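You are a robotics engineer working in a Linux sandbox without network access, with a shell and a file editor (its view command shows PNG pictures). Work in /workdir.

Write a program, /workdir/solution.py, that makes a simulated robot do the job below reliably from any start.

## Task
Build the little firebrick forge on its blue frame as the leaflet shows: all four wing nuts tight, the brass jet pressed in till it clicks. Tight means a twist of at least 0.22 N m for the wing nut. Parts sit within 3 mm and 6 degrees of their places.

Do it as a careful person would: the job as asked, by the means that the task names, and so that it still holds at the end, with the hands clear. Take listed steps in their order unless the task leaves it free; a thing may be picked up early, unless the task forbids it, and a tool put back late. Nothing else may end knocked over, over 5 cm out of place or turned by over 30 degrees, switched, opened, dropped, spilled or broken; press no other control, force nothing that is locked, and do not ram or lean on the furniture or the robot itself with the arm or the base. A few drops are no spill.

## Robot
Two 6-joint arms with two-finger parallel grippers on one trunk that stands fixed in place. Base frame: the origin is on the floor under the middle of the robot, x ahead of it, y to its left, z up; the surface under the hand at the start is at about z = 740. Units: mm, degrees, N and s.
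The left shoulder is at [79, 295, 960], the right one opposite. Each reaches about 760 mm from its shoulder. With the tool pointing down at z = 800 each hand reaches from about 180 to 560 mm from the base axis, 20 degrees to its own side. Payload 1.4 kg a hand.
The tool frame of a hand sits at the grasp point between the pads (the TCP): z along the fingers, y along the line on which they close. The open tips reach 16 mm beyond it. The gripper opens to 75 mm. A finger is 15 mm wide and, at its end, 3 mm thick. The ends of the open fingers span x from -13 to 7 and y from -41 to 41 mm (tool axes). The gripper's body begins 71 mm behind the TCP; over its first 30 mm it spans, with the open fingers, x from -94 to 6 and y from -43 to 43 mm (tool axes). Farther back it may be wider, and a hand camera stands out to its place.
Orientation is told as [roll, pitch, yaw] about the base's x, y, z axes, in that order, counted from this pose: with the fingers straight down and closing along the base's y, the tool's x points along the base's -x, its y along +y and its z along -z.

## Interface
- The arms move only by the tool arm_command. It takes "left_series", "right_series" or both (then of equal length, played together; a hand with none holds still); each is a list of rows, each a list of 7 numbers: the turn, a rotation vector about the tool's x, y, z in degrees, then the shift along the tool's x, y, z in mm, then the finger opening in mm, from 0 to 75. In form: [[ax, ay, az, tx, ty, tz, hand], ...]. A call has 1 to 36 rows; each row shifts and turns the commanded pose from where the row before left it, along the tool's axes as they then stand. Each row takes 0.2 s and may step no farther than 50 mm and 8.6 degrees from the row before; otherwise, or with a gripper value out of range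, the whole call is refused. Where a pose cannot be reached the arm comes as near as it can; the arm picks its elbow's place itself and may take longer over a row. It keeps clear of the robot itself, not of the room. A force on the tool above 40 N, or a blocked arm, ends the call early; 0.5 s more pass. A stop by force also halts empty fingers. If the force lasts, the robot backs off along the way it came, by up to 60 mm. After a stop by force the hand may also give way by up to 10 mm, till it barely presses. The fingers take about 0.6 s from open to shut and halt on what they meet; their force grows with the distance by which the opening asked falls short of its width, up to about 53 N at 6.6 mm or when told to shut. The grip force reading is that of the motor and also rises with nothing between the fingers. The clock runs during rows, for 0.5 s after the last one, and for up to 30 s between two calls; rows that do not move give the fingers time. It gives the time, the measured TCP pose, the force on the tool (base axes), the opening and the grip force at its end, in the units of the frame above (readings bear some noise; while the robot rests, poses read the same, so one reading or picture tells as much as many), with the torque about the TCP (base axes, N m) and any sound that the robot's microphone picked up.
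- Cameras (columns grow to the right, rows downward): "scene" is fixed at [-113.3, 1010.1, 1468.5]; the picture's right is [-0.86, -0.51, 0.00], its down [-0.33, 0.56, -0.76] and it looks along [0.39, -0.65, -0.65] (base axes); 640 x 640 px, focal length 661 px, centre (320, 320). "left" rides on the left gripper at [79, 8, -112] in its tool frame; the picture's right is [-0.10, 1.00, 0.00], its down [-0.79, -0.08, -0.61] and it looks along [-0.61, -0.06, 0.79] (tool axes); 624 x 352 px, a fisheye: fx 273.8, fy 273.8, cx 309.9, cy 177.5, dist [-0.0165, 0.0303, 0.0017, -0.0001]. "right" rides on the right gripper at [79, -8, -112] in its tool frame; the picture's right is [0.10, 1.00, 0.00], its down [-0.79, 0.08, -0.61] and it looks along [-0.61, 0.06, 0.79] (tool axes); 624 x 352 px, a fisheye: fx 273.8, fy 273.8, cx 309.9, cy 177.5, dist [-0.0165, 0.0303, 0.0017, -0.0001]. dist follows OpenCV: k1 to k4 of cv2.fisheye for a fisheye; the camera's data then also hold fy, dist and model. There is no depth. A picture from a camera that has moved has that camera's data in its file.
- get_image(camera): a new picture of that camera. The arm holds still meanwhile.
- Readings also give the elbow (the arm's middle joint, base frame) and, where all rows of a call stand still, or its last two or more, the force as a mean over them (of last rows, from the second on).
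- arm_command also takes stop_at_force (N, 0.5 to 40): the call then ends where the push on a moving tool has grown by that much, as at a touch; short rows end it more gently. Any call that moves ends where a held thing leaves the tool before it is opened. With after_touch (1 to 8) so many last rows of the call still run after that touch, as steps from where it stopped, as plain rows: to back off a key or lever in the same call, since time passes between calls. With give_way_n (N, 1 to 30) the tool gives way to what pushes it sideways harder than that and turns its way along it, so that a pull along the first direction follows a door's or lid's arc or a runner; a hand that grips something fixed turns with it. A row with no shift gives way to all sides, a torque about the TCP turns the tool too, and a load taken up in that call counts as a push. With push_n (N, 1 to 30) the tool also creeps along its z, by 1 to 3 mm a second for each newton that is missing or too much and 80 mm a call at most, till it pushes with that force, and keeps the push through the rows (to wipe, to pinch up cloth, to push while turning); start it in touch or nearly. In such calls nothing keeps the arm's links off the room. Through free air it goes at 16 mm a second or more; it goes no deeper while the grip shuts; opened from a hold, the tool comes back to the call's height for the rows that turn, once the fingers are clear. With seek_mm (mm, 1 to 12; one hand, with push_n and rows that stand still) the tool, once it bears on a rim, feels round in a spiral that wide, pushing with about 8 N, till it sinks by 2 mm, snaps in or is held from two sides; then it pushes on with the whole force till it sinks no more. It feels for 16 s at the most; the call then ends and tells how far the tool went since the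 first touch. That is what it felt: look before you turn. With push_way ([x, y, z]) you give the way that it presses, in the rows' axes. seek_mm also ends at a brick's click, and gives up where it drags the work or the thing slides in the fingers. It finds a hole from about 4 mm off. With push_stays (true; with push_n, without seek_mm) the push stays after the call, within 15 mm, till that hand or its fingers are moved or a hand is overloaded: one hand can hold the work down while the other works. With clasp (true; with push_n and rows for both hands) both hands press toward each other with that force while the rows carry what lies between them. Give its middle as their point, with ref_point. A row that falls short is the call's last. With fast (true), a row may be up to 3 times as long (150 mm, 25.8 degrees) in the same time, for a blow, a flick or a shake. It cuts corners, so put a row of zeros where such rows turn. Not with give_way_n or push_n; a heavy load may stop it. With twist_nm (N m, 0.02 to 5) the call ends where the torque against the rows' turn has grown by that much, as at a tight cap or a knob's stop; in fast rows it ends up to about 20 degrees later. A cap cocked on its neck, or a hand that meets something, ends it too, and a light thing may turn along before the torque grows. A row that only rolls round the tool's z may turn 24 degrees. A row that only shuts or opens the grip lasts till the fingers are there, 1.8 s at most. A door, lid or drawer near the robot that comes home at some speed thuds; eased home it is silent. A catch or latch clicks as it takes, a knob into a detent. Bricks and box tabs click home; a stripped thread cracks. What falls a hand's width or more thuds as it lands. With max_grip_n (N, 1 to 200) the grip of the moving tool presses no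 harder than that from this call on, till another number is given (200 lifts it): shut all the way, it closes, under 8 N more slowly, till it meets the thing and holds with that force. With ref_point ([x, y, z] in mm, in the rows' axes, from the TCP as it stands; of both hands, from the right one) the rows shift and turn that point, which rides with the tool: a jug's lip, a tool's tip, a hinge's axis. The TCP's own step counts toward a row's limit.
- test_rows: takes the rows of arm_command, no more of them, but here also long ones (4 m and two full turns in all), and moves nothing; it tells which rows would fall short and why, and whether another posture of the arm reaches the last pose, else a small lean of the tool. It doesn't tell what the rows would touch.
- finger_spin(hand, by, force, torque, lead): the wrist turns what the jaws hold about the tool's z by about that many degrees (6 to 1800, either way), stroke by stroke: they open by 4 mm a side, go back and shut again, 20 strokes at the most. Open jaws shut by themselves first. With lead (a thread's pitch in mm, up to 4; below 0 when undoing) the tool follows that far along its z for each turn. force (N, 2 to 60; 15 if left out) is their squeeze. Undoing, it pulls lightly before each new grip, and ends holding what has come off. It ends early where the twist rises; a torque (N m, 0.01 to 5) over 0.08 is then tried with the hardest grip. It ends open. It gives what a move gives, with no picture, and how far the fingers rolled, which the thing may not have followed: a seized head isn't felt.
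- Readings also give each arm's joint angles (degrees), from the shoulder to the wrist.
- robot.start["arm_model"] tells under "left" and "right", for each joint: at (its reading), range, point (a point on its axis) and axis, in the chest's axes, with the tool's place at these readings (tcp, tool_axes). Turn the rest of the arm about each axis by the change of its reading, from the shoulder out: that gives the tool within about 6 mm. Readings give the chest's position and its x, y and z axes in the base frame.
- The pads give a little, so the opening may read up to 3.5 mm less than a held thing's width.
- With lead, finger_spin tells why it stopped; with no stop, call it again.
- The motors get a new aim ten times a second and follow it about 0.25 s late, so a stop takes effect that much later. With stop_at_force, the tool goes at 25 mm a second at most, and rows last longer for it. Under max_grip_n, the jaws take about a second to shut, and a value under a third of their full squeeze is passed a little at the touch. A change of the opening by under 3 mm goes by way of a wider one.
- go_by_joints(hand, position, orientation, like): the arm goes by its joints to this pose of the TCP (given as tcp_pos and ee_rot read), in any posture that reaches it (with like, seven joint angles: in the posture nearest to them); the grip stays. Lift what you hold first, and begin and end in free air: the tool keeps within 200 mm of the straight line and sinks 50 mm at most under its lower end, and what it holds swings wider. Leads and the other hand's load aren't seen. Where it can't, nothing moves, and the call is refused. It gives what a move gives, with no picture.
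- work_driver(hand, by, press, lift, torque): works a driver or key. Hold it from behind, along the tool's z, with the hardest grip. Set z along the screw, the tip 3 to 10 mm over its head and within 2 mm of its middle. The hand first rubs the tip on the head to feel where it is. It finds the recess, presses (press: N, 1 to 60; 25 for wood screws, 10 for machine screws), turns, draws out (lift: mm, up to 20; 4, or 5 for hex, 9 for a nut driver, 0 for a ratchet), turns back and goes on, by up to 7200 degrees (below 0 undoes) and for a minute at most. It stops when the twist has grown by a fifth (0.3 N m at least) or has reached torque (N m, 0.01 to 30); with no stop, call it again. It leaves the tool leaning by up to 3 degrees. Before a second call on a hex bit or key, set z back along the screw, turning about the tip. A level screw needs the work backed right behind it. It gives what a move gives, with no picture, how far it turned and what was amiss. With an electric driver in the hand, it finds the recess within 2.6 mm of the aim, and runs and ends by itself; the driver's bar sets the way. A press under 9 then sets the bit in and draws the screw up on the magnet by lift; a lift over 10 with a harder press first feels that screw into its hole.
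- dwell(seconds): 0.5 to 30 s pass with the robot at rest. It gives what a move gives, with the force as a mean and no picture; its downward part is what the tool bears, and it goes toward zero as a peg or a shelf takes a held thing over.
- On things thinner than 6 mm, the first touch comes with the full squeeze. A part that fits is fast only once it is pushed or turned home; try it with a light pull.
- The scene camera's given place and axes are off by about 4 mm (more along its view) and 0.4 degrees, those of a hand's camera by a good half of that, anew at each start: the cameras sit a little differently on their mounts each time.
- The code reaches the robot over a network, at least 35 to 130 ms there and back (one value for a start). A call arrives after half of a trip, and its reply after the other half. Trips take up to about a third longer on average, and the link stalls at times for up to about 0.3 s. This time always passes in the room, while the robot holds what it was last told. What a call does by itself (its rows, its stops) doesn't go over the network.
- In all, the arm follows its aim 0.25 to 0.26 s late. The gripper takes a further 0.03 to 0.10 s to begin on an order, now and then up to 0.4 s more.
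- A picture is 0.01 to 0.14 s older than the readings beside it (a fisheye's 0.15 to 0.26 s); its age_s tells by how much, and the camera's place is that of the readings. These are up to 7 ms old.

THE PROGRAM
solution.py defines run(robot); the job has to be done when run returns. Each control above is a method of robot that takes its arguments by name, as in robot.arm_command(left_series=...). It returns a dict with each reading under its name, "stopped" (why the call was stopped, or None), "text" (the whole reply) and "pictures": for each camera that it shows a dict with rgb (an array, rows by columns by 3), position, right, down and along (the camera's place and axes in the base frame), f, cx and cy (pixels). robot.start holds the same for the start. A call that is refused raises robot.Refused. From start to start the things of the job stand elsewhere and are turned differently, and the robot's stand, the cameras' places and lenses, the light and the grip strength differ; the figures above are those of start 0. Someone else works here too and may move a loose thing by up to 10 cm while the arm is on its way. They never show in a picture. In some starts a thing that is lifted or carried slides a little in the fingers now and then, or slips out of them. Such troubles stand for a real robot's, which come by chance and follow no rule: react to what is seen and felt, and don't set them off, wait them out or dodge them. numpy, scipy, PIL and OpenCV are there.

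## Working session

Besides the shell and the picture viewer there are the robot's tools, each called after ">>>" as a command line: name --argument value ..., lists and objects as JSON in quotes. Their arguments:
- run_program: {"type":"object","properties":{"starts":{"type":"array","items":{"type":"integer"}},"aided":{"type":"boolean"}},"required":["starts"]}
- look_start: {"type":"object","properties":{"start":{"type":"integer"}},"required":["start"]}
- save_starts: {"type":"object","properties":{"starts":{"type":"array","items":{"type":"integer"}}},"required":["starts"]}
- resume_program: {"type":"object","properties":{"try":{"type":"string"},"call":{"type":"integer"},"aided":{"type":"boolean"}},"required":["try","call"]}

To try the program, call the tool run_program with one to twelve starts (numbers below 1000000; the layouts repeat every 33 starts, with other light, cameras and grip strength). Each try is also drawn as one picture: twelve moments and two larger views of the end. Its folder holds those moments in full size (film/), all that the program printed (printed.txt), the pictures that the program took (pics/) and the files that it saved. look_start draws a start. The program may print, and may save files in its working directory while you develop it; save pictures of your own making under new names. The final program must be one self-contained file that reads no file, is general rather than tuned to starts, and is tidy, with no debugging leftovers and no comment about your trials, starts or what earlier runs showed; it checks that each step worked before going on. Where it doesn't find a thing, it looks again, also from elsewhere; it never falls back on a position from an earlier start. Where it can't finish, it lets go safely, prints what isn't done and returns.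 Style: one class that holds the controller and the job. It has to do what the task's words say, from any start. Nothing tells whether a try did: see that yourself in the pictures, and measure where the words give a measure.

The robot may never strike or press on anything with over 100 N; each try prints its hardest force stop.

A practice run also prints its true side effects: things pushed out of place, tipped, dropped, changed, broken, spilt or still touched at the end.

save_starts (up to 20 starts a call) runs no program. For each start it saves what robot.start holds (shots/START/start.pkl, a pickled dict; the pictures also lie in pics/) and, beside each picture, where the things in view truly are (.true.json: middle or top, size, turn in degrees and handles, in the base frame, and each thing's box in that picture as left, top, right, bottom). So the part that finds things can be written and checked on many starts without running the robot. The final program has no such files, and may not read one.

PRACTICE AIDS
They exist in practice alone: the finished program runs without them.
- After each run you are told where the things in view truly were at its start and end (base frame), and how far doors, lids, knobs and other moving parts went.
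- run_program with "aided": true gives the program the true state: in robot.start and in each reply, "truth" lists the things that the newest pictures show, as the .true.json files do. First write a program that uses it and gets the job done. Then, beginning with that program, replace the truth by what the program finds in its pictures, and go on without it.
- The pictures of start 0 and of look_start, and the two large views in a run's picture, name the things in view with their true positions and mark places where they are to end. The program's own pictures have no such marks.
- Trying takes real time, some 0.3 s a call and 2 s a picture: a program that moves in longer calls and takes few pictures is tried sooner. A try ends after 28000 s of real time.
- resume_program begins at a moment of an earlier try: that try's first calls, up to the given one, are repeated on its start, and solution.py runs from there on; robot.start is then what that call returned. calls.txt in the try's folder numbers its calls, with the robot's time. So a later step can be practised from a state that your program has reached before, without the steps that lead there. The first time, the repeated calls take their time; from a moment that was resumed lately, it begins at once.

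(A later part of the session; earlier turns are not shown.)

```bash
cd /workdir; cat src/g_move*
```

```text
    # ------------------------------------------------------------ planning ways

    def posture(self, arm, tools):
        """The joint readings at which the tool truly has these poses, and their spare range."""
        q, spare = backward(arm.base, inverse(self.foot(arm)) @ tools)
        q = q - arm.errors[OFFSET]
        return q, np.minimum(spare, np.minimum(q - JOINT_LOW, JOINT_HIGH - q).min(-1) + 2)

    def tool_at(self, arm, q):
        return self.foot(arm) @ forward(arm.base, q + arm.errors[OFFSET])

    def obstacles(self, arm, but=(), partner=True):
        table = self.table
        room = [(TRUNK, np.eye(4)), (SLAB, shift(z=TABLE_Z)),
                (SLAB, shift(y=table.right + 8) @ turn('x', -90)),
                (SLAB, shift(table.back) @ turn('y', -90))]
        return (room + partner * self.arm_bodies(self.other(arm))
                + [(SHAPES[t.kind], self.where(t)) for t in self.things
                   if t is not arm.held and t not in but])

    def clearance(self, arm, tools, opening, obstacles, load=None, far=15.):
        """For each tool pose, how far the arm and its load (shape, pose in hand) keep off."""
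        links = link_poses(arm.base, backward(arm.base, tools)[0])[1:4]
        palm, *fingers = self.hand_bodies(tools, opening)
        bodies = ([(*finger, 0) for finger in fingers] + [(*palm, 3), (CAMERA_ARM, tools, 2)]
                  + [(*link, 5) for link in zip(ARM_LINKS[1:], links[1:])])
        if load:
            bodies.append((load[0], tools @ load[1], 0))
        least = np.full(len(tools), far)
        for form, poses, extra in bodies:
            middles = apply(poses, form.centre[None])[:, 0]
            for other, pose in obstacles:
                near = (least > -8) & (norm(middles - apply(pose, other.centre))
                                       < form.radius + other.radius + far)
                if near.any():
                    least[near] = np.minimum(
                        least[near], gaps(form, poses[near], other, pose, far + extra) - extra)
        return least

    def route(self, arm, goal, partner=True):
        """Postures that lead to the goal pose with nothing in the way, or None."""
        obstacles = self.obstacles(arm, partner=partner)
        load = arm.held and (SHAPES[arm.held.kind], arm.held.pose)

        def room(q):
            return self.clearance(arm, self.tool_at(arm, q), arm.opening, obstacles, load, 20.)

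        ends = np.array([arm.tool, goal])
        nodes = self.posture(arm, ends)[0]
        tight = room(nodes)
        stops = [tool_pose(arm.base, q[0], reach, z, tilt, q[5]) for q in nodes for reach, z, tilt
                 in ((420, 930, 10), (270, 990, 0), (430, 1040, 25), (330, 1110, 30))]
        for (end, q), up in itertools.product(zip(ends, nodes), (30, 65, 105, 145, 190)):
            pivot = shift(*end[:3, 3]) @ turn('z', q[0])
            raised = shift(z=up) @ pivot @ turn('y', np.arange(0, -50, -7)) @ inverse(pivot) @ end
            stops.append(raised[(self.posture(arm, raised)[1] > 1).argmax()])
        q, spare = self.posture(arm, np.array(stops))
        nodes = np.vstack([nodes, q[(spare > 0) & (room(q) > min(tight.min() - 2, 4))]])
        lengths = np.abs((nodes[:, None] - nodes) * (1.3, 1.5, 1.2, .5, 1, 1)).max(2) + 12
        costs, checked = lengths.copy(), set()
        while True:
            way = cheapest_way(costs)
            if way is None:
                return None
            legs = set(zip(way, way[1:])) - checked
            if not legs:
                return nodes[way]
            i, j = max(legs, key=lambda leg: (leg[1] == 1, leg[0] == 0))
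            q = np.linspace(nodes[i], nodes[j], int(lengths[i, j] / 3))
            free, off = room(q), np.abs(q[:, None] - nodes[:2]).max(2)
            liked, needed = (np.minimum((tight - 2 + off * slope).min(1), most)
                             for slope, most in ((.5, 16), (.05, 4)))
            costs[i, j] += np.inf if any(free < needed) else max(0, *(liked - free)) ** 2
            checked.add((i, j))

    # ------------------------------------------------------------ moving

    def order(self, arm, q):
        """The joint angles to command for a posture, allowing for the weight that bends the arm."""
        load = self.load_torques(arm, q)
        return (q - load / STIFFNESS
                - arm.errors[GIVE] * (own_weight_torques(arm.base, q) + load))

    def play(self, orders, **options):
        """Sends rows of joint angles for one arm or both. Tells whether they ran to their end."""
        present = {arm: backward(arm.base, arm.aim)[0] for arm in orders}
        lead = max(len(line(arm.aim, forward(arm.base, orders[arm][0]), 25.)) for arm in orders)
        orders = {arm: [*np.linspace(present[arm], rows[0], lead + 1)[1:-1], *rows]
                  for arm, rows in orders.items()}
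        count = max(len(rows) for rows in orders.values())
        for part in np.array_split(np.arange(count), -(-count // 36)):
            series = {}
            for arm, rows in orders.items():
                poses = [arm.aim, *forward(arm.base, np.take(rows, part, 0, mode='clip'))]
                steps = [step_between(A, B) for A, B in zip(poses, poses[1:])]
                series[arm.hand + '_series'] = [
                    np.r_[step[3:] / DEG, step[:3], arm.grip].round(5).tolist() for step in steps]
                arm.aim = poses[-1]
            reply = self.robot.arm_command(**series, **options)
            self.take_readings(reply)
            self.listen(reply)
            if reply['stopped']:
                self.trace('stop', reply['stopped'])
                for arm in orders:
                    arm.aim = forward(arm.base, arm.q)
                    self.anchor(arm)
                    self.check_grip(arm)
                return False
        return True

    def listen(self, reply):
        """Notes the snap of the jet going home, and the pop of its coming out again."""
        sound = str(reply.get('heard'))
        if sound.rfind('snap') != sound.rfind('pop'):
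            self.clicked = sound.rfind('snap') > sound.rfind('pop')

    def rows(self, arm, path, pace, least=2, start=None):
        """Rows that lead from the present command, or from start, through these postures."""
        orders = np.array([self.order(arm, q) for q in path])
        if start is None:
            start = backward(arm.base, arm.aim)[0]
        return eased(orders + np.linspace(start - orders[0], 0, len(path)), pace, least)

    def rows_along(self, arm, way, pace):
        rows = [None]
        for a, b in zip(way, way[1:]):
            rows += list(self.rows(arm, np.linspace(a, b, 16), pace, start=rows[-1]))
        return rows[1:]

    def travel(self, goals):
        """Takes one arm or both through free air to their goal poses."""
        ways = {arm: self.route(arm, goal, len(goals) == 1) for arm, goal in goals.items()}
        if any(way is None for way in ways.values()):
            raise Setback('no free way')
        if not self.play({arm: self.rows_along(arm, way, 45) for arm, way in ways.items()}):
            raise Setback(self.reply['stopped'])
        for arm in goals:
            self.check_command(arm)

    def check_command(self, arm):
        """In free air, more strain than friction explains means that a row has fallen short."""
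        if (np.abs(self.strain(arm)) > FRICTION + .8).any():
            self.trace('  excess', self.strain(arm))
            self.anchor(arm)
            self.trace('  then', self.strain(arm))

    def anchor(self, arm):
        """Makes sure that the robot's commanded pose is the one that is kept here."""
        R = arm.aim @ DOWN
        angles = np.arctan2(R[2, 1], R[2, 2]), -np.arcsin(R[2, 0]), np.arctan2(R[1, 0], R[0, 0])
        try:
            reply = self.robot.go_by_joints(
                hand=arm.hand, position=R[:3, 3].tolist(), orientation=np.degrees(angles).tolist(),
                like=self.reply[arm.hand + '_joint angles'])
        except self.robot.Refused as refusal:
            self.trace('  anchor refused', refusal)
            reply = self.robot.dwell(seconds=.5)
        self.take_readings(reply)

    def go_home(self, arm):
        home = tool_pose(arm.base, 12 + 24 * arm.side, 225, 990)
        if norm((arm.tool - home)[:3, 3]) > 30:
            self.travel({arm: home})

    def reach(self, arm, goal):
        """Takes a hand to the goal, with the other one out of the way."""
        self.go_home(self.other(arm))
        self.travel({arm: goal})

    def straight_rows(self, arm, goal, pace=14., least=2, start=None):
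        """Rows for a straight move, each joint led by as much as its friction holds it back."""
        start = arm.tool if start is None else start
        path, spare = self.posture(arm, np.array([start, *line(start, goal)]))
        if spare[-1] < min(spare[0] - .5, -2):
            raise Setback('the place is out of reach')
        orders = np.array([self.order(arm, q) for q in path])
        return eased(orders, pace, least) + .9 * np.clip(path[-1] - path[0], -FRICTION, FRICTION)

    def glide(self, arm, goal, pace=14.):
        return self.play({arm: self.straight_rows(arm, goal, pace)})

    def lift(self, arm, height, pace=14., way=EZ):
        """Raises a hand by that much, or as far as it can."""
        poses = shift(*np.outer(way, np.linspace(height, 0, 12))) @ arm.tool
        spare = self.posture(arm, poses)[1]
        self.glide(arm, poses[(spare >= min(spare[-1], -1)).argmax()], pace)

    @staticmethod
    def thrust(arm, point, force):
        """What has to be added to the joints' command for a force at a point."""
        return joint_torques(arm.base, arm.q, point, force) / STIFFNESS

    def relax(self, arm):
        self.play({arm: [arm.q + arm.lag / 2, arm.q]})

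    def settle(self, arm, goal, within, point=FINGERTIP, height=1.3, twist=1.5):
        """Corrects the command till a point of the tool is where it is at the goal pose.

        The last bit is left to the wrist, whose joints move in the smallest jerks.
        """
        for count in range(7):
            miss = apply(goal, point) - apply(arm.tool, point)
            spin = (arm.tool[:3, :3] @ step_between(arm.tool, goal)[3:])[2] / DEG
            loose = 1 + count / 6
            if max(norm(miss[:2]) / within, abs(miss[2]) / height, abs(spin) / twist) < loose:
                break
            if abs(miss[2]) > height * loose or norm(miss[:2]) > 3:
                change = .8 * np.diff(self.posture(arm, np.array([arm.tool, goal]))[0], axis=0)[0]
            else:
                level = shift(*apply(arm.tool, point))
                J = adjoint(inverse(level) @ arm.tool) @ jacobian(arm.base, arm.q)
                J = J[[0, 1, 5], 3:] * [[1 / within], [1 / within], [1 / DEG / twist]]
                change = np.r_[0, 0, 0, 1.1 * np.linalg.solve(
                    J.T @ J + .2 * np.eye(3), J.T @ np.r_[miss[:2] / within, spin / twist])]
            strain = self.strain(arm)
            lead = .7 * np.clip(2 * change, -FRICTION, FRICTION)
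            wanted = change + np.where((lead - strain) * change > .05, lead, strain)
            change = np.clip(wanted, -.6 - 1.5 * FRICTION, .6 + 1.5 * FRICTION) - strain
            if np.abs(change).max() < .02:
                break
            self.play({arm: [arm.q + arm.lag + change]})
        self.trace('  settle', count, miss, spin)
        return norm(apply(goal, point) - apply(arm.tool, point))

    def grip(self, arm, opening, **options):
        arm.grip = float(np.clip(opening, 0, 75))
        self.play({arm: [arm.q + arm.lag]}, **options)

    def look(self, arm):
        """Takes a picture with a hand's camera."""
        picture = self.robot.get_image(camera=arm.hand)['pictures'][arm.hand]
        self.views = self.views[-23:] + [self.make_view(arm, picture)]
        return self.views[-1]

    def observe(self, arm, moved=None, doubt=SHOVE):
        """Looks, and tells whether a thing that may have moved by about the doubt was seen."""
        if moved:
            moved.doubt += doubt
        self.sight_all(self.look(arm))
        return bool(moved and moved.fit and moved.fit.good)

    def survey(self):
        """Looks over the table with both hands and finds everything on it."""
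        self.things, self.views = [], []
        for pair in SURVEY:
            self.travel({arm: tool_pose(arm.base, bearing, reach, 990, tilt,
                                        roll + self.dice.uniform(-20, 20) * min(self.whim, 1))
                         for arm, (bearing, reach, tilt, roll) in zip(self.arms, pair)})
            for arm in self.arms:
                self.sight_fingers(self.look(arm))
        if not self.find_frame():
            raise Setback('the frame is not to be seen')
        self.find_table()
        self.find_leaflet()
        for kind in SHAPES:
            self.find(kind, self.views, self.whole_table())
            if kind == 'bar':
                for view in self.revisit(self.views):
                    self.sight_all(view)
        self.surveyed = True

    def look_at(self, spot, size, but=None):
        """Looks with a free hand, from somewhere near, at an area of that size around a spot."""
        points, plans = spot + circle(size, 0)[:-1:8], []
        bodies = [(TRUNK, np.eye(4), 0.),
                  *((SHAPES[t.kind], self.where(t), -1.) for t in self.things if t is not but)]
        for arm in self.arms:
            bearing = np.degrees(np.arctan2(*(spot - arm.base)[1::-1]))
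            choices = self.dice.uniform((bearing - 25, 220, spot[2] + 35, 0, -70),
                                        (bearing + 25, 620, 1020, 45, 70), (400, 5))
            tools = np.array([tool_pose(arm.base, *choice) for choice in choices])
            tools = tools[(self.posture(arm, tools)[1] > 4) & (arm.held is None)]
            tools = tools[self.clearance(arm, tools, 75, self.obstacles(arm, partner=False),
                                         far=30.) > 29]
            for tool in tools:
                back = inverse(tool @ CAMERA[arm.hand])
                local = apply(back, points)
                hand = [(*body, 2.) for body in self.hand_bodies(tool, 75)]
                shown = (in_picture(self.views[0].lens, project(self.views[0].lens, local))
                         & ~hidden(local, [(form, back @ T, grow) for form, T, grow in bodies + hand]))
                plans.append((shown.mean() / max(norm(local).mean(), 150 + 1.3 * size), arm, tool))
        for _, arm, tool in sorted(plans, key=lambda plan: -plan[0])[:1]:
            arm.grip = arm.opening = 75
            self.reach(arm, tool)
            self.observe(arm)

    def look_over(self, thing, enough=.58):
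        """Takes a close look at a thing, and tells whether it is there."""
        form = SHAPES[thing.kind]
        thing.doubt, thing.fit = thing.doubt + SHOVE, None
        self.look_at(apply(self.where(thing), form.centre), form.radius / 2, thing)
        return bool(thing.fit and thing.fit.good and thing.fit.met > enough)

    def search(self, kind):
        """Looks for a missing thing around where it was last, and then all over the table."""
        hints = np.array(self.hints.pop(kind, [(400, -200, 0)])[:3]) * (1, 1, 0) + TABLE_Z * EZ
        spots = self.whole_table()[30:-50:55, 45:-20:55].reshape(-1, 3)
        spots = [*np.repeat(hints, 2, 0), *hints[0] + circle(90, 0)[:-1:14],
                 *spots[np.argsort(norm(spots - hints[0]))]]
        for count, spot in enumerate(spots):
            if not self.missing(kind):
                return
            self.trace('SEARCH', kind, spot)
            self.look_at(spot + 10 * EZ, 60)
            if count:
                enough = max(.68 + .1 * (kind in BRICKS) - count / 30, .54)
                thing = self.find_fallen(kind, self.views[-min(count + 1, 4):], spot, enough)
                if thing and not self.look_over(thing, max(enough - .03, .58)):
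                    self.things.remove(thing)
        if self.missing(kind):
            self.hints[kind] = list(hints)
            raise Setback(f'a {kind} is not to be found')
```

```bash
cd /workdir; cat src/e_filter*
```

```text
# ---------------------------------------------------------------- the robot and its job

# An arm's errors: joint offsets, joint give under load, shift and lean of its foot, shift and
# turn of its camera, and the joints' play at the moment.
OFFSET, GIVE, FOOT, MOUNT, PLAY = (slice(6 * k, 6 * k + 6) for k in range(5))
USUAL_ERRORS = np.r_[0, .5, 0, 0, 0, 0, 0, .04, .03, .48, .97, .9,
                     0, 0, 2, .1 * DEG, -.95 * DEG, 0, np.zeros(12)]
ERROR_SPREAD = np.r_[.45, .45, .55, 2.4, 1.3, 3, 0, .02, .04, .1, .15, .2,
                     3, 3, 3, .15 * DEG, .35 * DEG, 0, 1.6, 1.6, 2.5, [.25 * DEG] * 3,
                     .1, .05, .05, .06, .08, .08]
ERROR_CAUSES = np.diag(ERROR_SPREAD)
ERROR_CAUSES[[12, 13], [3, 4]] = ERROR_SPREAD[3:5] * (4.2, -1.5)
TRAIL = np.array([.55, 0, 0, .05, .22, .2])     # share of a joint's lag that its link adds


def spread(across, up, tilt, yaw):
    """Covariance of a pose, from its spreads in mm and degrees."""
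    return np.diag(np.square([across, across, up, tilt * DEG, tilt * DEG, yaw * DEG]))


PICTURE_NOISE = spread(.08, .08, .04, .04)
SHOVE, NUDGE, WOBBLE = spread(3, .05, .03, 3), spread(1, .02, .01, 1), spread(.6, .1, 1, 1)
SLIP = np.diag(np.square([4, .3, 4, 2 * DEG, 8 * DEG, 2 * DEG]))

# Where the left and the right hand look from: bearing, reach, tilt and roll.
SURVEY = [((0, 215, 0, 0), (0, 215, 0, 0)), ((-50, 250, 0, 0), (-4, 330, 4, -70)),
          ((-38, 410, 11, -20), (-4, 440, 15, -50)), ((-12, 440, 15, 50), (8, 440, 15, 45)),
          ((25, 410, 11, 20), (40, 410, 11, 20)), ((50, 260, 0, 0), (50, 250, 0, 0)),
          ((8, 330, 4, 80), (14, 330, 4, -85))]


class Setback(Exception):
    """A step did not work out."""


class ForgeBuilder:
    """Controls both arms, keeps track of all parts and builds the forge."""

    def __init__(self, robot):
        self.robot = robot
        self.things, self.views, self.built, self.clicked = [], [], {}, False
        self.surveyed, self.places, self.reviewed, self.hints = False, [], False, {}
        self.dice, self.whim = np.random.default_rng(0), 0.
        self.table = Record(front=300., right=-450., back=850., left=550.)
        kinds = [kind for kind in COUNTS for _ in range(COUNTS[kind])]
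        self.kit = [Record(kind=kind, slots=60 + 6 * k + np.arange(6)) for k, kind in enumerate(kinds)]
        self.covariance = np.pad(np.kron(np.eye(2), ERROR_CAUSES @ ERROR_CAUSES.T), (0, 6 * len(kinds)))
        self.arms = []
        for k, hand in enumerate(HANDS):
            points = robot.start['arm_model'][hand]['point']
            base = np.round(robot.start['chest position']) + (*points[0][:2], points[1][2])
            self.arms.append(Record(
                kind='arm', hand=hand, side=1 - 2 * k, base=base, errors=USUAL_ERRORS.copy(),
                slots=np.arange(30) + 30 * k, held=None, q=None, wood=None, burden=0.))
        for arm in self.arms:
            arm.aim = self.read_pose(robot.start, arm)
            arm.grip = min(robot.start[arm.hand + '_opening'], 75)
        self.take_readings(robot.start)

    # ------------------------------------------------------------ the filter

    @staticmethod
    def read_pose(reply, arm):
        roll, pitch, yaw = reply[arm.hand + '_ee_rot']
        return (shift(*reply[arm.hand + '_tcp_pos'])
                @ turn('z', yaw) @ turn('y', pitch) @ turn('x', roll) @ DOWN)

    def take_readings(self, reply):
        self.reply = reply
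        for arm in self.arms:
            s = arm.side
            q = np.delete(reply[arm.hand + '_joint angles'], 2) * (-s, 1, 1, 1, s, s)
            q[4] -= 90 * s
            weights = np.repeat([.03 / .12, .03 / (.06 * DEG)], 3)
            J = jacobian(arm.base, q) * weights[:, None]
            rest = step_between(forward(arm.base, q), self.read_pose(reply, arm)) * weights
            q += np.linalg.solve(J.T @ J + np.eye(6), J.T @ rest)
            if arm.q is not None:
                self.forget_play(arm, np.abs(q - arm.q))
            arm.q, arm.opening = q, reply[arm.hand + '_opening']
            arm.lag = backward(arm.base, arm.aim)[0] - q
            self.refresh(arm)

    def forget_play(self, arm, travel):
        """The farther a joint has moved, the less is known of its play."""
        kept, slots = np.exp(-travel / .3), arm.slots[PLAY]
        arm.errors[PLAY] *= kept
        self.covariance[slots] *= kept[:, None]
        self.covariance[:, slots] *= kept
        self.covariance[slots, slots] += (1 - kept ** 2) * ERROR_SPREAD[PLAY] ** 2

    @staticmethod
    def load_torques(arm, q):
        centre, weight = FINGERTIP, arm.burden
        if arm.held:
            form = SHAPES[arm.held.kind]
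            centre, weight = apply(arm.held.pose, form.centre), form.weight + arm.burden
        return joint_torques(arm.base, q, apply(forward(arm.base, q), centre), -weight * EZ)

    def strain(self, arm):
        """How far the joints trail their command because of friction or of a touch."""
        return arm.lag + self.load_torques(arm, arm.q) / STIFFNESS

    @staticmethod
    def foot(arm):
        return shift(*arm.base) @ motion(arm.errors[FOOT]) @ shift(*-arm.base)

    def refresh(self, arm):
        """Works out where the tool truly is, and how that depends on the arm's errors."""
        load, strain = self.load_torques(arm, arm.q), self.strain(arm)
        touch = (np.clip(strain, -1.5 * FRICTION, 1.5 * FRICTION) - strain) * STIFFNESS
        torques = own_weight_torques(arm.base, arm.q) + load + touch
        q = (arm.q + arm.errors[OFFSET] + arm.errors[GIVE] * torques + arm.errors[PLAY]
             - TRAIL * np.clip(strain, -FRICTION, FRICTION))
        arm.tool = self.foot(arm) @ forward(arm.base, q)
        J = jacobian(arm.base, q)
        arm.gain = np.hstack([J, J * torques, adjoint(inverse(arm.tool) @ shift(*arm.base)),
                              np.zeros((6, 6)), J])

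    def where(self, body):
        """The pose of a thing, or of an arm's tool, in the base frame."""
        if body.kind == 'arm':
            return body.tool
        return self.where(body.parent) @ body.pose if body.parent else body.pose

    def gain(self, body):
        """How a body moves, in its own axes, with each number of the filter."""
        G = np.zeros((6, len(self.covariance)))
        if body is None:
            return G
        G[:, body.slots] = body.gain if body.kind == 'arm' else np.eye(6)
        if body.kind != 'arm':
            G += adjoint(inverse(body.pose)) @ self.gain(body.parent)
        return G

    def camera(self, arm):
        mount = CAMERA[arm.hand] @ motion(arm.errors[MOUNT])
        G = adjoint(inverse(mount)) @ self.gain(arm)
        G[:, arm.slots[MOUNT]] = np.eye(6)
        return arm.tool @ mount, G

    def learn(self, G, information, pull, noise=PICTURE_NOISE):
        """Takes in a measurement of the motion G x state, given in information form."""
        shared = self.covariance @ G.T
        damping = np.linalg.inv(np.eye(6) + information @ (G @ shared + noise))
        change = shared @ damping @ pull
        self.covariance -= shared @ damping @ information @ shared.T
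        self.covariance = (self.covariance + self.covariance.T) / 2
        for arm in self.arms:
            arm.errors += change[arm.slots]
            arm.tool = arm.tool @ motion(arm.gain @ change[arm.slots])
        for thing in self.things:
            thing.pose = thing.pose @ motion(change[thing.slots])

    def add_thing(self, kind, pose, doubt):
        thing = next(thing for thing in self.kit if thing.kind == kind and thing not in self.things)
        thing.fit = None
        self.things.append(thing)
        self.put(thing, pose, doubt)
        return thing

    def put(self, thing, pose, doubt, parent=None):
        """Forgets where a thing was and takes it to be at this pose on its parent."""
        thing.pose, thing.parent, thing.misses, thing.doubt = pose, parent, 0, np.zeros((6, 6))
        self.covariance[thing.slots] = self.covariance[:, thing.slots] = 0
        self.unsettle(thing, doubt)

    def unsettle(self, thing, doubt):
        """Adds doubt about a thing: in the tool's axes if it is held, else in the base's."""
        level = shift(*SHAPES[thing.kind].centre)
        level[:3, :3] = self.where(thing)[:3, :3].T
        A = adjoint(inverse(thing.pose) @ shift(z=10) if thing.parent in self.arms else level)
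        self.covariance[np.ix_(thing.slots, thing.slots)] += A @ doubt @ A.T

    def attach(self, thing, parent):
        """From now on the thing moves with the parent: an arm, another thing or None."""
        pose = inverse(self.where(parent)) @ self.where(thing) if parent else self.where(thing)
        G = self.gain(thing) - adjoint(inverse(pose)) @ self.gain(parent)
        self.covariance[thing.slots] = G @ self.covariance
        self.covariance[:, thing.slots] = self.covariance @ G.T
        thing.pose, thing.parent = pose, parent

    # ------------------------------------------------------------ seeing

    def other(self, arm):
        return self.arms[arm is self.arms[0]]

    @staticmethod
    def hand_bodies(tool, opening):
        return [(PALM, tool)] + [(FINGERS[s], tool @ shift(y=s * opening / 2)) for s in FINGERS]

    def arm_bodies(self, arm):
        """The shapes that an arm is made of, each with its pose."""
        return (self.hand_bodies(arm.tool, arm.opening) + [(CAMERA_ARM, arm.tool)]
                + list(zip(ARM_LINKS, link_poses(arm.base, arm.q)[1:4])))

    def make_view(self, arm, picture):
        """A picture together with the robot's state and the colours as against the table's."""
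        camera = self.camera(arm)[0]
        view = Record(arm=arm, rgb=np.ascontiguousarray(picture['rgb']), lens=make_lens(picture),
                      reply=self.reply, aims=[a.aim for a in self.arms])
        self.place_view(view)
        pixels = np.mgrid[:view.lens.size[0]:8, :view.lens.size[1]:8].reshape(2, -1).T
        pixels = pixels[in_picture(view.lens, pixels)]
        ways = rays(view.lens, pixels)
        spots = ways * ((TABLE_Z - camera[2, 3]) / np.minimum(ways @ camera[2, :3], -.01))[:, None]
        bare = (self.table_margin(apply(camera, spots)) > 0) & ~hidden(spots, self.blockers(view))
        logs = np.log(view.rgb + np.float32(6))
        tones = cv2.blur(logs, (3, 3))[pixels[bare, 1], pixels[bare, 0]]
        if len(tones) > 40 or arm.wood is None:
            warmth = tones[:, 0] - tones[:, 2]
            wood = np.median(tones[warmth >= np.percentile(warmth, 60)], 0)
            for _ in range(3):
                likeness = np.exp(-.5 * norm((tones - wood) @ TONE_AXES / (.25, .04, .06)) ** 2)
                wood = np.average(tones, 0, likeness + 1e-9)
            arm.wood = wood if arm.wood is None else (arm.wood + wood) / 2
        cells = ((logs - np.float32(arm.wood)) @ TONE_AXES - TONE_LOW) / TONE_STEP
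        view.tones = (np.rint(cells).clip(0, TONE_CELLS - 1)
                      @ np.float32([TONE_CELLS ** 2, TONE_CELLS, 1])).astype(np.uint16)
        return view

    def place_view(self, view):
        arm = view.arm
        view.camera = self.camera(arm)[0]
        view.robot = ([(*body, 1.) for body in self.hand_bodies(arm.tool, arm.opening)]
                      + [(*body, 5.) for body in self.arm_bodies(self.other(arm))]
                      + [(TRUNK, np.eye(4), -13.)])

    def table_margin(self, points):
        """How far the points lie inside the table's edges."""
        x, y, table = points[..., 0], points[..., 1], self.table
        return np.min([x - table.front, table.back - x, y - table.right, table.left - y], 0)

    def blockers(self, view, *but):
        """All that can hide something in this view, in the camera's axes."""
        bodies = view.robot + [(SHAPES[t.kind], self.where(t), -.8)
                               for t in self.things if t not in but]
        back = inverse(view.camera)
        return [(form, back @ T, grow) for form, T, grow in bodies]

    def sight_fingers(self, view):
        """Learns from the own fingers how the camera sits on the hand."""
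        arm = view.arm
        for side, form in FINGERS.items():
            camera, G = self.camera(arm)
            finger_pose = shift(y=side * arm.opening / 2)
            M = inverse(camera) @ arm.tool @ finger_pose
            G = adjoint(inverse(finger_pose)) @ self.gain(arm) - adjoint(inverse(M)) @ G
            fit = fit_edges(view, form, M, G @ self.covariance @ G.T + 9 * PICTURE_NOISE, [])
            if fit and fit.met > .5:
                self.learn(G, fit.information, fit.pull, 9 * PICTURE_NOISE)

    def sight(self, view, thing, doubt=0 * SHOVE, enough=.45):
        """Fits a thing in a view and learns from it. Gives the fit, or None if out of sight."""
        self.place_view(view)
        form, M = SHAPES[thing.kind], inverse(view.camera) @ self.where(thing)
        middle, held = apply(M, form.centre), thing.parent in self.arms
        if norm(middle) > 18 * form.radius or middle[2] < -form.radius:
            return None
        G = self.gain(thing) - adjoint(inverse(M)) @ self.camera(view.arm)[1]
        size_doubt = (7 / form.radius) ** 2 if held else .4 / form.radius
        ray = np.r_[inverse(M)[:3, 3] - form.centre, 0, 0, 0] * size_doubt
        before, noise = self.covariance.copy(), PICTURE_NOISE + np.outer(ray, ray)
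        self.unsettle(thing, doubt)
        fit = fit_edges(view, form, M, G @ self.covariance @ G.T + noise, self.blockers(view, thing))
        if fit:
            fit.good &= fit.met > enough
        if fit and fit.good and (not held or fit.shown > .4):
            self.learn(G, fit.information, fit.pull, noise)
        else:
            self.covariance = before
        return fit
```

```bash
cd /workdir; cat src/f_find*; cat dev/tr.py; cat dev/x_full.py; cat dev/w.sh dev/lg.sh
```

```text
    # ------------------------------------------------------------ finding

    def of_kind(self, *kinds):
        return [thing for thing in self.things if thing.kind in kinds]

    def missing(self, *kinds):
        return sum(COUNTS[kind] for kind in kinds) - len(self.of_kind(*kinds))

    def remember(self):
        return (self.covariance.copy(), [arm.errors.copy() for arm in self.arms],
                {thing: thing.pose for thing in self.things})

    def recall(self, memory):
        covariance, errors, poses = memory
        self.covariance, self.things = covariance.copy(), list(poses)
        for thing in poses:
            thing.pose = poses[thing]
        for arm, kept in zip(self.arms, errors):
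            arm.errors = kept.copy()
            self.refresh(arm)

    def revisit(self, views):
        """Goes through earlier views, with the arms in the filter as they stood for each."""
        now = Record(reply=self.reply, aims=[arm.aim for arm in self.arms])
        for view in [*views, now]:
            for arm, aim in zip(self.arms, view.aims):
                arm.aim = aim
            self.take_readings(view.reply)
            if view is not now:
                yield view
                self.place_view(view)

    def sight_all(self, view):
        """Fits everything in the view: the largest first, and last what may have moved."""
        def rank(thing):
            away = norm(self.where(thing)[:3, 3] - view.camera[:3, 3])
            return thing.doubt.any(), away / SHAPES[thing.kind].radius

        log = []  # dev
        for thing in sorted(self.things, key=rank):
            held = thing.parent in self.arms
            if held and thing.parent is not view.arm:
                continue
            before = self.remember() if thing.doubt.any() else None
            fit = self.sight(view, thing, thing.doubt + held * SLIP / 50)
            if fit and not fit.good and fit.count > 40:
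                fit = self.sight(view, thing, SLIP if held else SHOVE + thing.doubt,
                                 .7 if thing in self.built and not before else .6)
                log.append('~')  # dev
            if before and fit and fit.met < .66 and fit.count > 40 and (held or thing.kind == 'nut'):
                fit = self.second_guess(view, thing, before, max(fit.met + .08, .64)) or fit
                log.append('?')  # dev
            thing.fit = fit
            if fit and (fit.good or fit.count > 25):
                thing.misses = 0 if fit.good else thing.misses + (fit.filled < .6)
                if before or held or not fit.good or thing.kind == 'frame':  # dev
                    log.append('%s%s %d %.2f %.2f' % (thing.kind, '' if fit.good else '!', fit.count, fit.met, fit.filled))  # dev
                thing.doubt *= not fit.good
        self.trace('  see', *log)

    def second_guess(self, view, thing, before, enough):
        """Tries a poorly fitting thing as if it had swung in the fingers or turned on the spot."""
        pose, pad = before[2][thing], shift(z=10)
        if thing.parent in self.arms:
            poses = pad @ turn('y', [-42, -28, -14, 0, 14, 28, 42]) @ inverse(pad) @ pose
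            return self.best_fit(view, thing, poses, SLIP / 2, enough, before)
        poses = pose @ turn('z', np.arange(0, 180, 22.5))
        return self.best_fit(view, thing, poses, thing.doubt + spread(0, 0, 0, 10), enough, before)

    def best_fit(self, view, thing, poses, doubt, enough, before):
        """Fits a thing from each of the poses and learns from the best fit, if that is enough."""
        best, kept = None, self.remember()
        for pose in poses:
            self.recall(before)
            thing.pose = pose
            fit = self.sight(view, thing, doubt, enough)
            if fit and fit.good:
                best, kept, enough = fit, self.remember(), fit.met
        self.recall(kept)
        return best

    def put_as_seen(self, view, thing, pose):
        """Takes a thing to be about where it shows in the view, wherever that truly is."""
        size, tipped_over = SHAPES[thing.kind].radius, lean(pose) > .01
        self.put(thing, pose, spread(60, .05 + tipped_over * size / 20, .03 + 4 * tipped_over,
                                     250 / size + 2))
        camera, G = self.camera(view.arm)
        M = inverse(camera) @ pose
        ray = unit(inverse(M)[:3, 3])
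        self.learn(self.gain(thing) - adjoint(inverse(M)) @ G,
                   np.pad(np.eye(3) - np.outer(ray, ray), (0, 3)) / (2 + size / 40) ** 2, np.zeros(6))

    def confirm(self, thing, poses, views, belief=0.):
        """Tries the thing at each of the poses and keeps the one that the views bear out best."""
        before, best, enough = self.remember(), None, .5
        for pose in poses:
            middle, fits = apply(pose, SHAPES[thing.kind].centre), []
            showing = [view for view in views if in_picture(
                view.lens, project(view.lens, apply(inverse(view.camera), middle)))]
            showing.sort(key=lambda view: norm(view.camera[:3, 3] - middle))
            for view in self.revisit(showing[:7]):
                if not fits:
                    self.put_as_seen(view, thing, pose)
                fits.append(self.sight(view, thing))
            met = ((sum(fit.met * fit.count for fit in fits if fit and fit.good) + 30 * belief)
                   / (sum(fit.count for fit in fits if fit) + 30))
            self.trace('confirm', thing.kind, pose[:2, 3], '%.2f' % met)
            if met > enough:
                best, enough = self.remember(), met
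            self.recall(before)
        self.recall(best or before)
        return enough if best else 0

    def mask(self, views, *but):
        for view in views:
            view.free = uncovered(view, [(form, T, grow + 3)
                                         for form, T, grow in self.blockers(view, *but)])

    def top(self, thing):
        """The height of the face of a thing on which another can come to lie."""
        form = SHAPES[thing.kind]
        if thing.kind in ('frame', 'rest'):
            return self.where(thing)[2, 3] + form.solids[0, 2]
        return apply(self.where(thing), form.hull)[:, 2].max()

    def candidates(self, kind, views, points, stance):
        """Poses at which a thing of this kind seems to be, the likeliest first."""
        form = SHAPES[kind]
        score, yaws = match(views, form, stance, points)
        borne = (self.table_margin(points) >= 8) & (points[..., 2] < TABLE_Z + 5)

        def covered(form, pose, margin):
            level = points * (1, 1, 0) + apply(pose, form.middles[0]) * EZ
            return distance(form.solids[:1], apply(inverse(pose), level)) < margin

        for thing in self.things:
            rise = self.top(thing) - points[0, 0, 2]
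            if rise > -5:
                area = covered(SHAPES[thing.kind], self.where(thing), 5)
                score[area] *= rise < 5
                borne |= area
        score *= borne
        while score.max() > .22:
            k = np.unravel_index(score.argmax(), score.shape)
            pose = shift(*points[k]) @ turn('z', yaws[k]) @ stance
            self.trace('candidate', kind, pose[:2, 3], yaws[k], '%.2f' % score.max())
            yield pose, score.max()
            score[covered(form, pose, 18)] = score[k] = 0

    def whole_table(self):
        return grid((self.table.front - 30, self.table.back),
                    (self.table.right, self.table.left + 30))

    def find_frame(self):
        """Finds the frame with each arm in turn, which takes the worst errors out of both."""
        frame = self.frame = self.add_thing('frame', np.eye(4), 0 * PICTURE_NOISE)
        points, blue = grid((150, 850), (-400, 500)), list(COLOURS).index('blue')
        for arm in self.arms:
            views = sorted((view for view in self.views if view.arm is arm),
                           key=lambda view: -(CHANCES[blue, view.tones] > .97).sum())
            self.mask(views, frame)
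            before, tries = self.remember(), []
            for count, wrist in itertools.product((1, 3), (0, 1.2, -1.2, 2.2, -2.2)):
                self.recall(before)
                arm.errors += wrist * ERROR_CAUSES[:, 3]
                placed = list(self.revisit(views[:5]))
                score, yaws = match(placed[:count], SHAPES['frame'], np.eye(4), points)
                k = np.unravel_index(score.argmax(), score.shape)
                poses = shift(*points[k]) @ turn('z', yaws[k] + np.arange(0, 360, 90))
                tries.append((self.confirm(frame, poses, placed), self.remember()))
                if tries[-1][0] > .74:
                    break
            met, best = max(tries, key=lambda found: found[0])
            if not met:
                self.things.remove(frame)
                return False
            self.recall(best)
        for view in self.revisit(self.views):
            self.sight(view, frame)
        return True

    def find_table(self):
        """Finds the table's front edge, and its right end, where a wall stands."""
        points = grid((100, 650), (-850, 400))[::-1, ::-1]
        self.mask(self.views)
        wood = chart(self.views, 0, points)
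        xs, ys = points[:, 0, 0], points[0, :, 1]
        front = end_of_wood(xs[xs < 450], np.percentile(wood[xs < 450][:, ys > -450], 75, 1))
        right = end_of_wood(ys[ys < -300], np.percentile(wood[xs > front][:, ys < -300], 75, 0))
        self.table = Record(front=front, back=front + TABLE_DEPTH,
                            right=right, left=right + TABLE_LENGTH)

    def find_leaflet(self):
        """Finds the sloping board by its rim, which is pale on its inner side only."""
        form, pale = SHAPES['leaflet'], list(COLOURS).index('pale')
        rim = form.edges[::16, :3]
        inward = 12 * unit(np.cross(form.edges[::16, 3:6], 1.7 * EX - EZ))
        x, y, yaw = np.mgrid[480:self.table.back - 150:12, -100:650:12, -10:11:5].reshape(3, -1)
        poses = shift(x, y, TABLE_Z) @ turn('z', yaw)
        score = (chart(self.views, pale, apply(poses, rim + inward))
                 - .7 * chart(self.views, pale, apply(poses, rim - inward))).mean(1)
        leaflet = self.add_thing('leaflet', poses[score.argmax()], spread(15, .05, .03, 4))
        self.confirm(leaflet, poses[np.argsort(-score)[:3]], self.views)

    def is_bored(self, pose, views):
        spots = apply(pose, grid((-9, 10), (-9, 10)) * (1, 1, 0) + 32 * EZ)
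        shades = []
        for view in views:
            local = apply(inverse(view.camera), np.vstack(
                [spots + along * pose[:3, 0] for along in (0, -35, 35)]))
            pixels = project(view.lens, local)
            hole, *beside = sample(view.rgb, pixels).reshape(3, -1).mean(1)
            if sample(view.free, pixels / 4).min() > .5:
                shades.append(hole / np.mean(beside))
        return bool(shades and np.median(shades) < .85)

    def find(self, kind, views, points):
        """Looks in the views for the things of a kind whose places are not known."""
        kinds = ('flat', 'bored') if kind in ('flat', 'bored') else (kind,)
        if not self.missing(*kinds):
            return
        self.mask(views)
        stance = shift(*-SHAPES[kind].centre[:2], 14 * (kind == 'pipe'))
        for pose, score in itertools.islice(self.candidates(kind, views, points, stance),
                                            self.missing(*kinds) + 4):
            name = kinds[len(kinds) > 1 and self.is_bored(pose, views)]
            if self.missing(name):
                thing = self.add_thing(name, pose, 0 * PICTURE_NOISE)
                if not self.confirm(thing, [pose], views, 1.25 * score):
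                    self.lose(thing)
            if not self.missing(*kinds):
                break

    def tumble(self, kind, views, pose):
        """The pose near this one, at any height and slant, that a part's colour bears out best."""
        form, count = SHAPES[kind], 600
        inner, poses = .9 * (form.hull - form.centre), pose[None] @ shift(*form.centre)
        near = [t for t in self.things
                if norm((self.where(t) - pose)[:3, 3]) < SHAPES[t.kind].radius + 160]
        for size in np.geomspace(30, 2, 12):
            x, y, z, *spin = self.dice.normal(0, size, (6, count))
            poses = shift(x, y, z) @ poses[np.arange(count) % len(poses)]
            for axis, angle in zip('xyz', spin):
                poses = poses @ turn(axis, .7 * angle)
            points = apply(poses, inner)
            room = np.min([points[..., 2] - TABLE_Z, *(distance(
                SHAPES[t.kind].solids, apply(inverse(self.where(t)), points)) for t in near)], (0, 2))
            score = chart(views, form.colours[0], points).mean(1) - np.abs(room - 2) / 60
            poses = poses[np.argsort(-score)[:30]]
        same = np.vstack([poses[0] @ turn('x', flip) @ turn('z', np.arange(0, 360, form.period or 2))
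                          for flip in (0, 180 * (kind not in ('nozzle', 'bell', 'jet')))])
        likeness = np.max([same[:, 2, :3] @ hold.stance[2, :3] for hold in all_holds(kind)], 0)
        return same[likeness.argmax()] @ shift(*-form.centre)

    def guesses(self, kind, views, points, count, leaning):
        """Poses in which a part may stand, lie or also lean at the likeliest of these points."""
        form, tumbled = SHAPES[kind], [np.zeros(3)]
        for hold in all_holds(kind):
            for pose, _ in itertools.islice(self.candidates(kind, views, points, hold.stance), count):
                if kind == 'flat' and self.missing('bored') and self.is_bored(pose, views):
                    continue
                middle = apply(pose, form.centre)
                yaws = np.arange(0, 360 if lean(pose) else form.period or 1,
                                 45 if form.radius < 45 else 90 if kind == 'frame' else 360)
                yield from shift(*middle) @ turn('z', yaws) @ shift(*-middle) @ pose
                if leaning and kind != 'nut' and (form.period or norm(tumbled - middle).min() > 20):
                    tumbled.append(middle)
                    yield self.tumble(kind, views, pose)

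    def odd_guesses(self, kind, views, spot):
        """Poses in which a part may lean on, or lie on top of, the things around a spot."""
        bearers = [thing for thing in self.of_kind('frame', 'rest', 'bar', *BRICKS)
                   if norm(self.where(thing)[:2, 3] - spot[:2]) < 260]
        self.mask(views, *(thing for thing in bearers
                           if SHAPES[thing.kind].colours[0] != SHAPES[kind].colours[0]))
        yield from self.guesses(kind, views, grid(*spot[:2, None] + (-220, 220)), 1, True)
        while bearers:
            top = self.top(bearers[0])
            level = [thing for thing in bearers if abs(self.top(thing) - top) < 5]
            corners = np.vstack([apply(self.where(t), SHAPES[t.kind].hull) for t in level])[:, :2]
            points = grid(*zip(corners.min(0) - 30, corners.max(0) + 30)) + (top - TABLE_Z) * EZ
            yield from self.guesses(kind, views, points, 1, True)
            bearers = [thing for thing in bearers if thing not in level]

    def find_fallen(self, kind, views, spot, enough):
        """Looks in the views for a thing around a spot: on the bare table first."""
        self.mask(views)
        poses = list(self.guesses(kind, views, grid(*spot[:2, None] + (-220, 220)), 2, False))
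        if kind not in HOLDS:
            return self.adopt(kind, poses, views, enough)
        return (self.adopt(kind, poses, views, max(enough, .66 if kind in ('nut', 'nozzle') else .72))
                or self.adopt(kind, [*poses, *self.odd_guesses(kind, views, spot)], views, enough))

    def adopt(self, kind, poses, views, enough):
        """Takes a missing thing to be at the best of these poses, if enough of its edges are met."""
        before = self.remember()
        thing = self.add_thing(kind, np.eye(4), 0 * PICTURE_NOISE)
        met = self.confirm(thing, poses, views, .5)
        self.trace('FOUND' if met >= enough else 'best', kind, self.where(thing)[:3, 3], lean(self.where(thing)), met, len(poses))
        if met < enough:
            self.recall(before)
            return None
        self.level(thing, TABLE_Z)
        return thing

    def trace(self, *words):
        pass

    def checkpoint(self, name):
        pass
# tr.py RUN [step]: true places of built things in the frame's axes (aided runs)
import sys; sys.path.insert(0,'/workdir/dev')
from lib import *
def records(f):
    with open(f,'rb') as h:
        while True:
            try: yield pickle.load(h)
            except EOFError: return
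def inframe(L):
    fr=[t for t in L if t['name']=='forge frame']
    if not fr: return None
    F=inverse(shift(*fr[0]['centre'][:2],740)@turn('z',fr[0]['yaw'])); o=[]
    for t in L:
        c=t.get('centre')
        if c is None or t is fr[0]: continue
        p=apply(F,np.array(c,float))
        if abs(p[0])<100 and abs(p[1])<100 and p[2]>25: o.append((round(p[2]),t['name'].split()[0 if 'brick' in t['name'] else 1],round(p[0]),round(p[1]),round(wrap(t['yaw']-fr[0]['yaw'],180)),t.get('tilt')))
    return fr[0]['centre'][:2],fr[0]['yaw'],sorted(o)
if __name__=='__main__':
    R=[r for r in records(f'/workdir/runs/{sys.argv[1]}/truth.pkl')]
    want=eval(sys.argv[2]) if len(sys.argv)>2 else [R[-1][0]]
    for w in want:
        for n,t,L in R:
            r=n>=w and inframe(L)
            if r: print(n,round(t),r[0],r[1],' '.join('%s(%d,%d,%d;%d%s)'%(k,x,y,z,a,'' if not ti else ' T%d'%ti) for z,k,x,y,a,ti in r[2])); break
LIMIT, SETBACKS, WATCH = 7500, 10, False
def run(robot):
    b=begin(robot); b.robot.limit=time.time()+LIMIT
    back=b.back_off; n=[0]
    def back_off():
        n[0]+=1
        if n[0]>SETBACKS: raise SystemError('setbacks')
        back()
    Dev.back_off=lambda s: back_off()
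    if WATCH:
        def screw_down(s,nut,final):
            ForgeBuilder.screw_down(s,nut,final)
            s.robot.get_image(camera='scene')
            for _ in range(4): s.robot.dwell(seconds=4)
        Dev.screw_down=screw_down
    try:
        b.work(); b.checkpoint('end'); b.finish()
    except Exception as e:
        traceback.print_exc(file=b.robot.log); b.robot.log.flush(); print('CRASH',repr(e))
    b.robot.limit+=999; b.robot.get_image(camera='scene')
awk -F'[][ ]' "\$2>=$2 && \$2<=$3" /workdir/runs/$1/log.txt | grep -v "inhand\|confirm\|candidate\|CHECKPOINT" | cut -c1-${4:-150}
# lg.sh RUN [from-pattern] : condensed log
grep -v -e candidate -e confirm -e ' see' -e 'stops so far.: [0-9]*}' /workdir/runs/$1/log.txt | sed -n "/${2:-.}/,\$p" | sed -e 's/  */ /g; s/\[ /[/g; s/ \]/]/g; s/-0\. /0 /g; s/\. / /g; s/\.\]/]/g' | cut -c1-200
```

```bash
cd /workdir; for s in 139 141 142 148 151 158 160 162 163 165 166 170; do echo "== $s"; python dev/tr.py 049_start$s; grep -h SETBACK runs/049_start$s/log.txt | cut -c1-110; done
```

```text
== 139
1262 2149 [421.0, 34.0] -89.0 flat(-1,55,36;0) flat(0,-55,36;0) flat(0,0,36;0) long(-58,-1,80;0) long(54,0,81;-1) bored(1,0,125;-2) flat(-1,56,125;-2) flat(1,-55,125;-2) nozzle(1,-1,140;-85) bar(-1,55,146;0) bar(1,-55,146;0) nut(81,56,159;-60) nut(-81,-56,160;1) pipe(1,-1,186;28) bell(1,-1,235;63)
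[292 405] SETBACK part 6, short the short brick has to be set again
[344 476] SETBACK part 7, flat the flat did not stay in its place
[359 500] SETBACK part 7, flat the flat is not where it was
[367 506] SETBACK part 7, flat the flat is not where it was
[988 1673] SETBACK part 15, nut the nut does not go into its place
== 141
1040 1862 [415.0, 3.0] -89.0 flat(-2,-1,36;0) flat(-1,54,36;0) flat(0,-56,36;0) long(-55,0,80;0) long(55,-1,80;0) bored(0,-1,125;-1) flat(-1,-56,125;-1) flat(-1,56,125;-2) nozzle(-1,-1,140;12) bar(-2,-55,146;0) bar(-1,55,146;-1) nut(-82,55,159;-89) nut(81,55,159;-66) pipe(-1,-1,185;29) bell(-1,-1,235;73)
[117 194] SETBACK part 3, flat the flat is not where it was
[238 355] SETBACK part 5, long the long brick has to be set again
[771 1371] SETBACK part 15, nut the nut is not where it was
== 142
1209 2177 [395.0, 27.0] -90.0 flat(-1,0,36;-2) flat(0,-55,36;-2) flat(0,56,36;0) long(-57,1,80;0) long(57,1,80;0) bored(0,1,125;-1) flat(0,-54,125;-1) flat(1,57,125;-1) nozzle(-1,-1,140;-46) bar(-1,55,146;-1) bar(1,-54,146;0) nut(-81,56,159;-81) nut(81,-55,159;-2) pipe(-2,0,185;35) bell(-1,0,235;-26)
[119 193] SETBACK setting the frame up the bar is not in the hand
[128 201] SETBACK setting the frame up the bar is not where it was
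[176 263] SETBACK setting the frame up the frame did not get to its place
[232 355] SETBACK part 2, flat the flat is not in the hand
[556 797] SETBACK part 9, flat the flat is not in the hand
[565 805] SETBACK part 9, flat the flat is not where it was
== 148
1335 2253 [365.0, 38.0] -179.0 flat(-1,-55,36;0) flat(1,0,36;0) flat(1,56,36;0) long(-55,3,80;0) long(57,0,80;0) bored(0,1,125;0) flat(-1,-54,125;0) flat(2,56,125;-1) nozzle(1,0,140;5) bar(1,-55,146;0) bar(1,56,146;0) nut(-81,55,159;87) nut(81,-55,159;46) pipe(1,0,185;-80) bell(0,-1,235;-5)
[186 286] SETBACK part 1, flat the flat is not in the hand
[791 1258] SETBACK part 13, nut the nut does not get tight
== 151
1163 2006 [399.0, 45.0] 91.0 flat(-1,-56,36;0) flat(1,-1,36;0) flat(1,56,36;0) long(-55,0,80;0) long(56,1,80;0) short(-1,64,80;0) bored(-1,1,125;-1) flat(-1,56,125;-1) flat(0,-55,125;-1) nozzle(-1,2,140;51) bar(-1,55,146;-1) bar(1,-55,146;-1) nut(81,-55,159;-46) pipe(0,2,185;37) bell(0,2,235;29)
[63 114] SETBACK setting the frame up the bar is not where it was
[389 510] SETBACK part 6, short the short is not where it was
== 158
1783 2929 [426.0, 16.0] -86.0 flat(0,55,36;0) flat(2,-55,36;-1) flat(2,0,36;-1) long(-55,0,80;0) long(57,1,80;0) bored(5,1,125;0) flat(0,-55,125;0) flat(1,55,125;0) bar(-1,-54,146;0) bar(0,56,146;0) nut(-81,55,159;-55) nut(82,55,160;-36) nozzle(3,18,164;-84)
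[230 374] SETBACK part 3, flat the flat does not go into its place
[239 388] SETBACK part 3, flat the flat sits badly in the hand
[704 1055] SETBACK part 12, nut the nut does not get tight
[917 1523] SETBACK part 13, nut the nut does not get tight
[1225 2177] SETBACK part 16, nozzle the nozzle does not go into its place
[1306 2287] SETBACK part 16, nozzle the nozzle does not go into its place
[1410 2421] SETBACK part 16, nozzle the nozzle does not go into its place
[1490 2526] SETBACK part 16, nozzle the nozzle does not go into its place
[1596 2678] SETBACK part 16, nozzle the nozzle does not go into its place
[1677 2788] SETBACK part 16, nozzle the nozzle does not go into its place
[1782 2929] SETBACK part 16, nozzle the nozzle does not go into its place
    if n[0]>SETBACKS: raise SystemError('setbacks')
== 160
1378 2738 [395.0, -14.0] -90.0 flat(-1,55,36;-1) flat(0,-55,36;-1) flat(0,0,36;-1) long(-56,1,80;0) long(56,0,80;-1) bored(0,0,125;-1) flat(-1,-56,125;-2) flat(0,57,125;0) nozzle(0,1,140;-41) bar(-2,-54,146;0) bar(1,55,146;-1) nut(-81,56,159;-86) nut(81,-55,160;-14) pipe(-1,1,185;74) bell(-1,0,235;-18)
[333 486] SETBACK part 9, flat the flat is not where it was
[940 1695] SETBACK part 19, jet the jet is not where it was
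[950 1706] SETBACK part 19, jet the jet is not where it was
[966 1740] SETBACK part 19, jet the jet is not where it was
[1048 1861] SETBACK part 19, jet the jet is not in the hand
[1138 2136] SETBACK part 19, jet a jet is not to be found
[1236 2428] SETBACK part 19, jet a jet is not to be found
[1287 2612] SETBACK part 19, jet no way to bring a jet to its place
[1353 2698] SETBACK part 19, jet the jet does not click
== 162
1174 2026 [337.0, 60.0] -88.0 flat(-2,-80,36;-1) flat(-1,-13,36;-1) flat(1,55,36;-1) long(-57,1,80;0) long(57,-1,80;-2) bored(2,0,125;-2) flat(-1,-55,125;-2) flat(1,56,125;-2) nozzle(2,0,140;-86) bar(1,-55,146;-1) bar(2,55,146;-1) nut(-82,-54,159;-67) nut(82,54,159;-19) pipe(1,0,185;29) bell(2,0,235;-55)
[181 290] SETBACK part 3, flat the flat brick has to be set again
[204 313] SETBACK part 3, flat the flat brick has to be set again
[227 335] SETBACK part 3, flat the flat brick has to be set again
[271 388] SETBACK part 4, long the long is not where it was
[312 436] SETBACK part 4, long the long brick has to be set again
[424 590] SETBACK part 6, short the short brick has to be set again
[570 759] SETBACK part 10, bar the bar is not in the hand
== 163
1026 1401 [399.0, 45.0] -89.0 flat(1,53,38;0 T4)
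[40 74] SETBACK setting the frame up the hand does not get down to the long
[376 544] SETBACK part 2, flat the flat does not go into its place
[459 652] SETBACK part 2, flat the flat does not go into its place
[560 791] SETBACK part 2, flat the flat does not go into its place
[645 899] SETBACK part 2, flat the flat does not go into its place
[745 1033] SETBACK part 2, flat the flat does not go into its place
[826 1135] SETBACK part 2, flat the flat does not go into its place
[928 1274] SETBACK part 2, flat the flat does not go into its place
[1010 1378] SETBACK part 2, flat the flat does not go into its place
== 165
1187 2054 [407.0, 21.0] -89.0 flat(-1,55,36;0) flat(0,-1,36;-1) flat(1,-56,36;-1) long(-57,-1,80;0) long(57,2,80;0) bored(1,1,125;-1) flat(-1,-54,125;-1) flat(1,58,125;0) nozzle(1,1,140;58) bar(-1,-54,146;1) bar(-1,55,146;0) nut(-82,54,159;85) nut(81,56,159;57) pipe(1,1,185;10)
[308 438] SETBACK part 6, short the short brick has to be set again
[658 1001] SETBACK part 12, nut the nut does not get tight
[1137 2012] SETBACK part 18, bell no way to bring a bell to its place
[1143 2017] SETBACK part 18, bell no way to bring a bell to its place
[1149 2021] SETBACK part 18, bell no way to bring a bell to its place
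[1155 2026] SETBACK part 18, bell no way to bring a bell to its place
[1161 2031] SETBACK part 18, bell no way to bring a bell to its place
[1167 2036] SETBACK part 18, bell no way to bring a bell to its place
[1173 2040] SETBACK part 18, bell no way to bring a bell to its place
[1179 2045] SETBACK part 18, bell no way to bring a bell to its place
== 166
1089 1895 [404.0, -21.0] -91.0 flat(-1,-1,36;-1) flat(-1,56,36;0) flat(0,-56,36;-1) long(-54,-1,80;0) long(55,1,80;1) bored(0,0,125;0) flat(-2,57,125;0) flat(1,-55,125;0) nozzle(1,-1,140;-59) bar(-1,55,146;0) bar(1,-55,146;-1) nut(81,-56,159;-60) nut(-82,55,160;-43) pipe(0,0,185;52) bell(0,0,235;15)
== 170
1009 2550 [432.0, 24.0] 92.0 flat(1,56,36;0)
[43 100] SETBACK setting the frame up the long is not where it was
[289 606] SETBACK part 2, flat a jet is not to be found
[385 878] SETBACK part 2, flat a jet is not to be found
[491 1164] SETBACK part 2, flat a jet is not to be found
[609 1482] SETBACK part 2, flat a jet is not to be found
[707 1756] SETBACK part 2, flat a jet is not to be found
[812 2054] SETBACK part 2, flat a jet is not to be found
[903 2290] SETBACK part 2, flat a jet is not to be found
[1001 2543] SETBACK part 2, flat a jet is not to be found
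```

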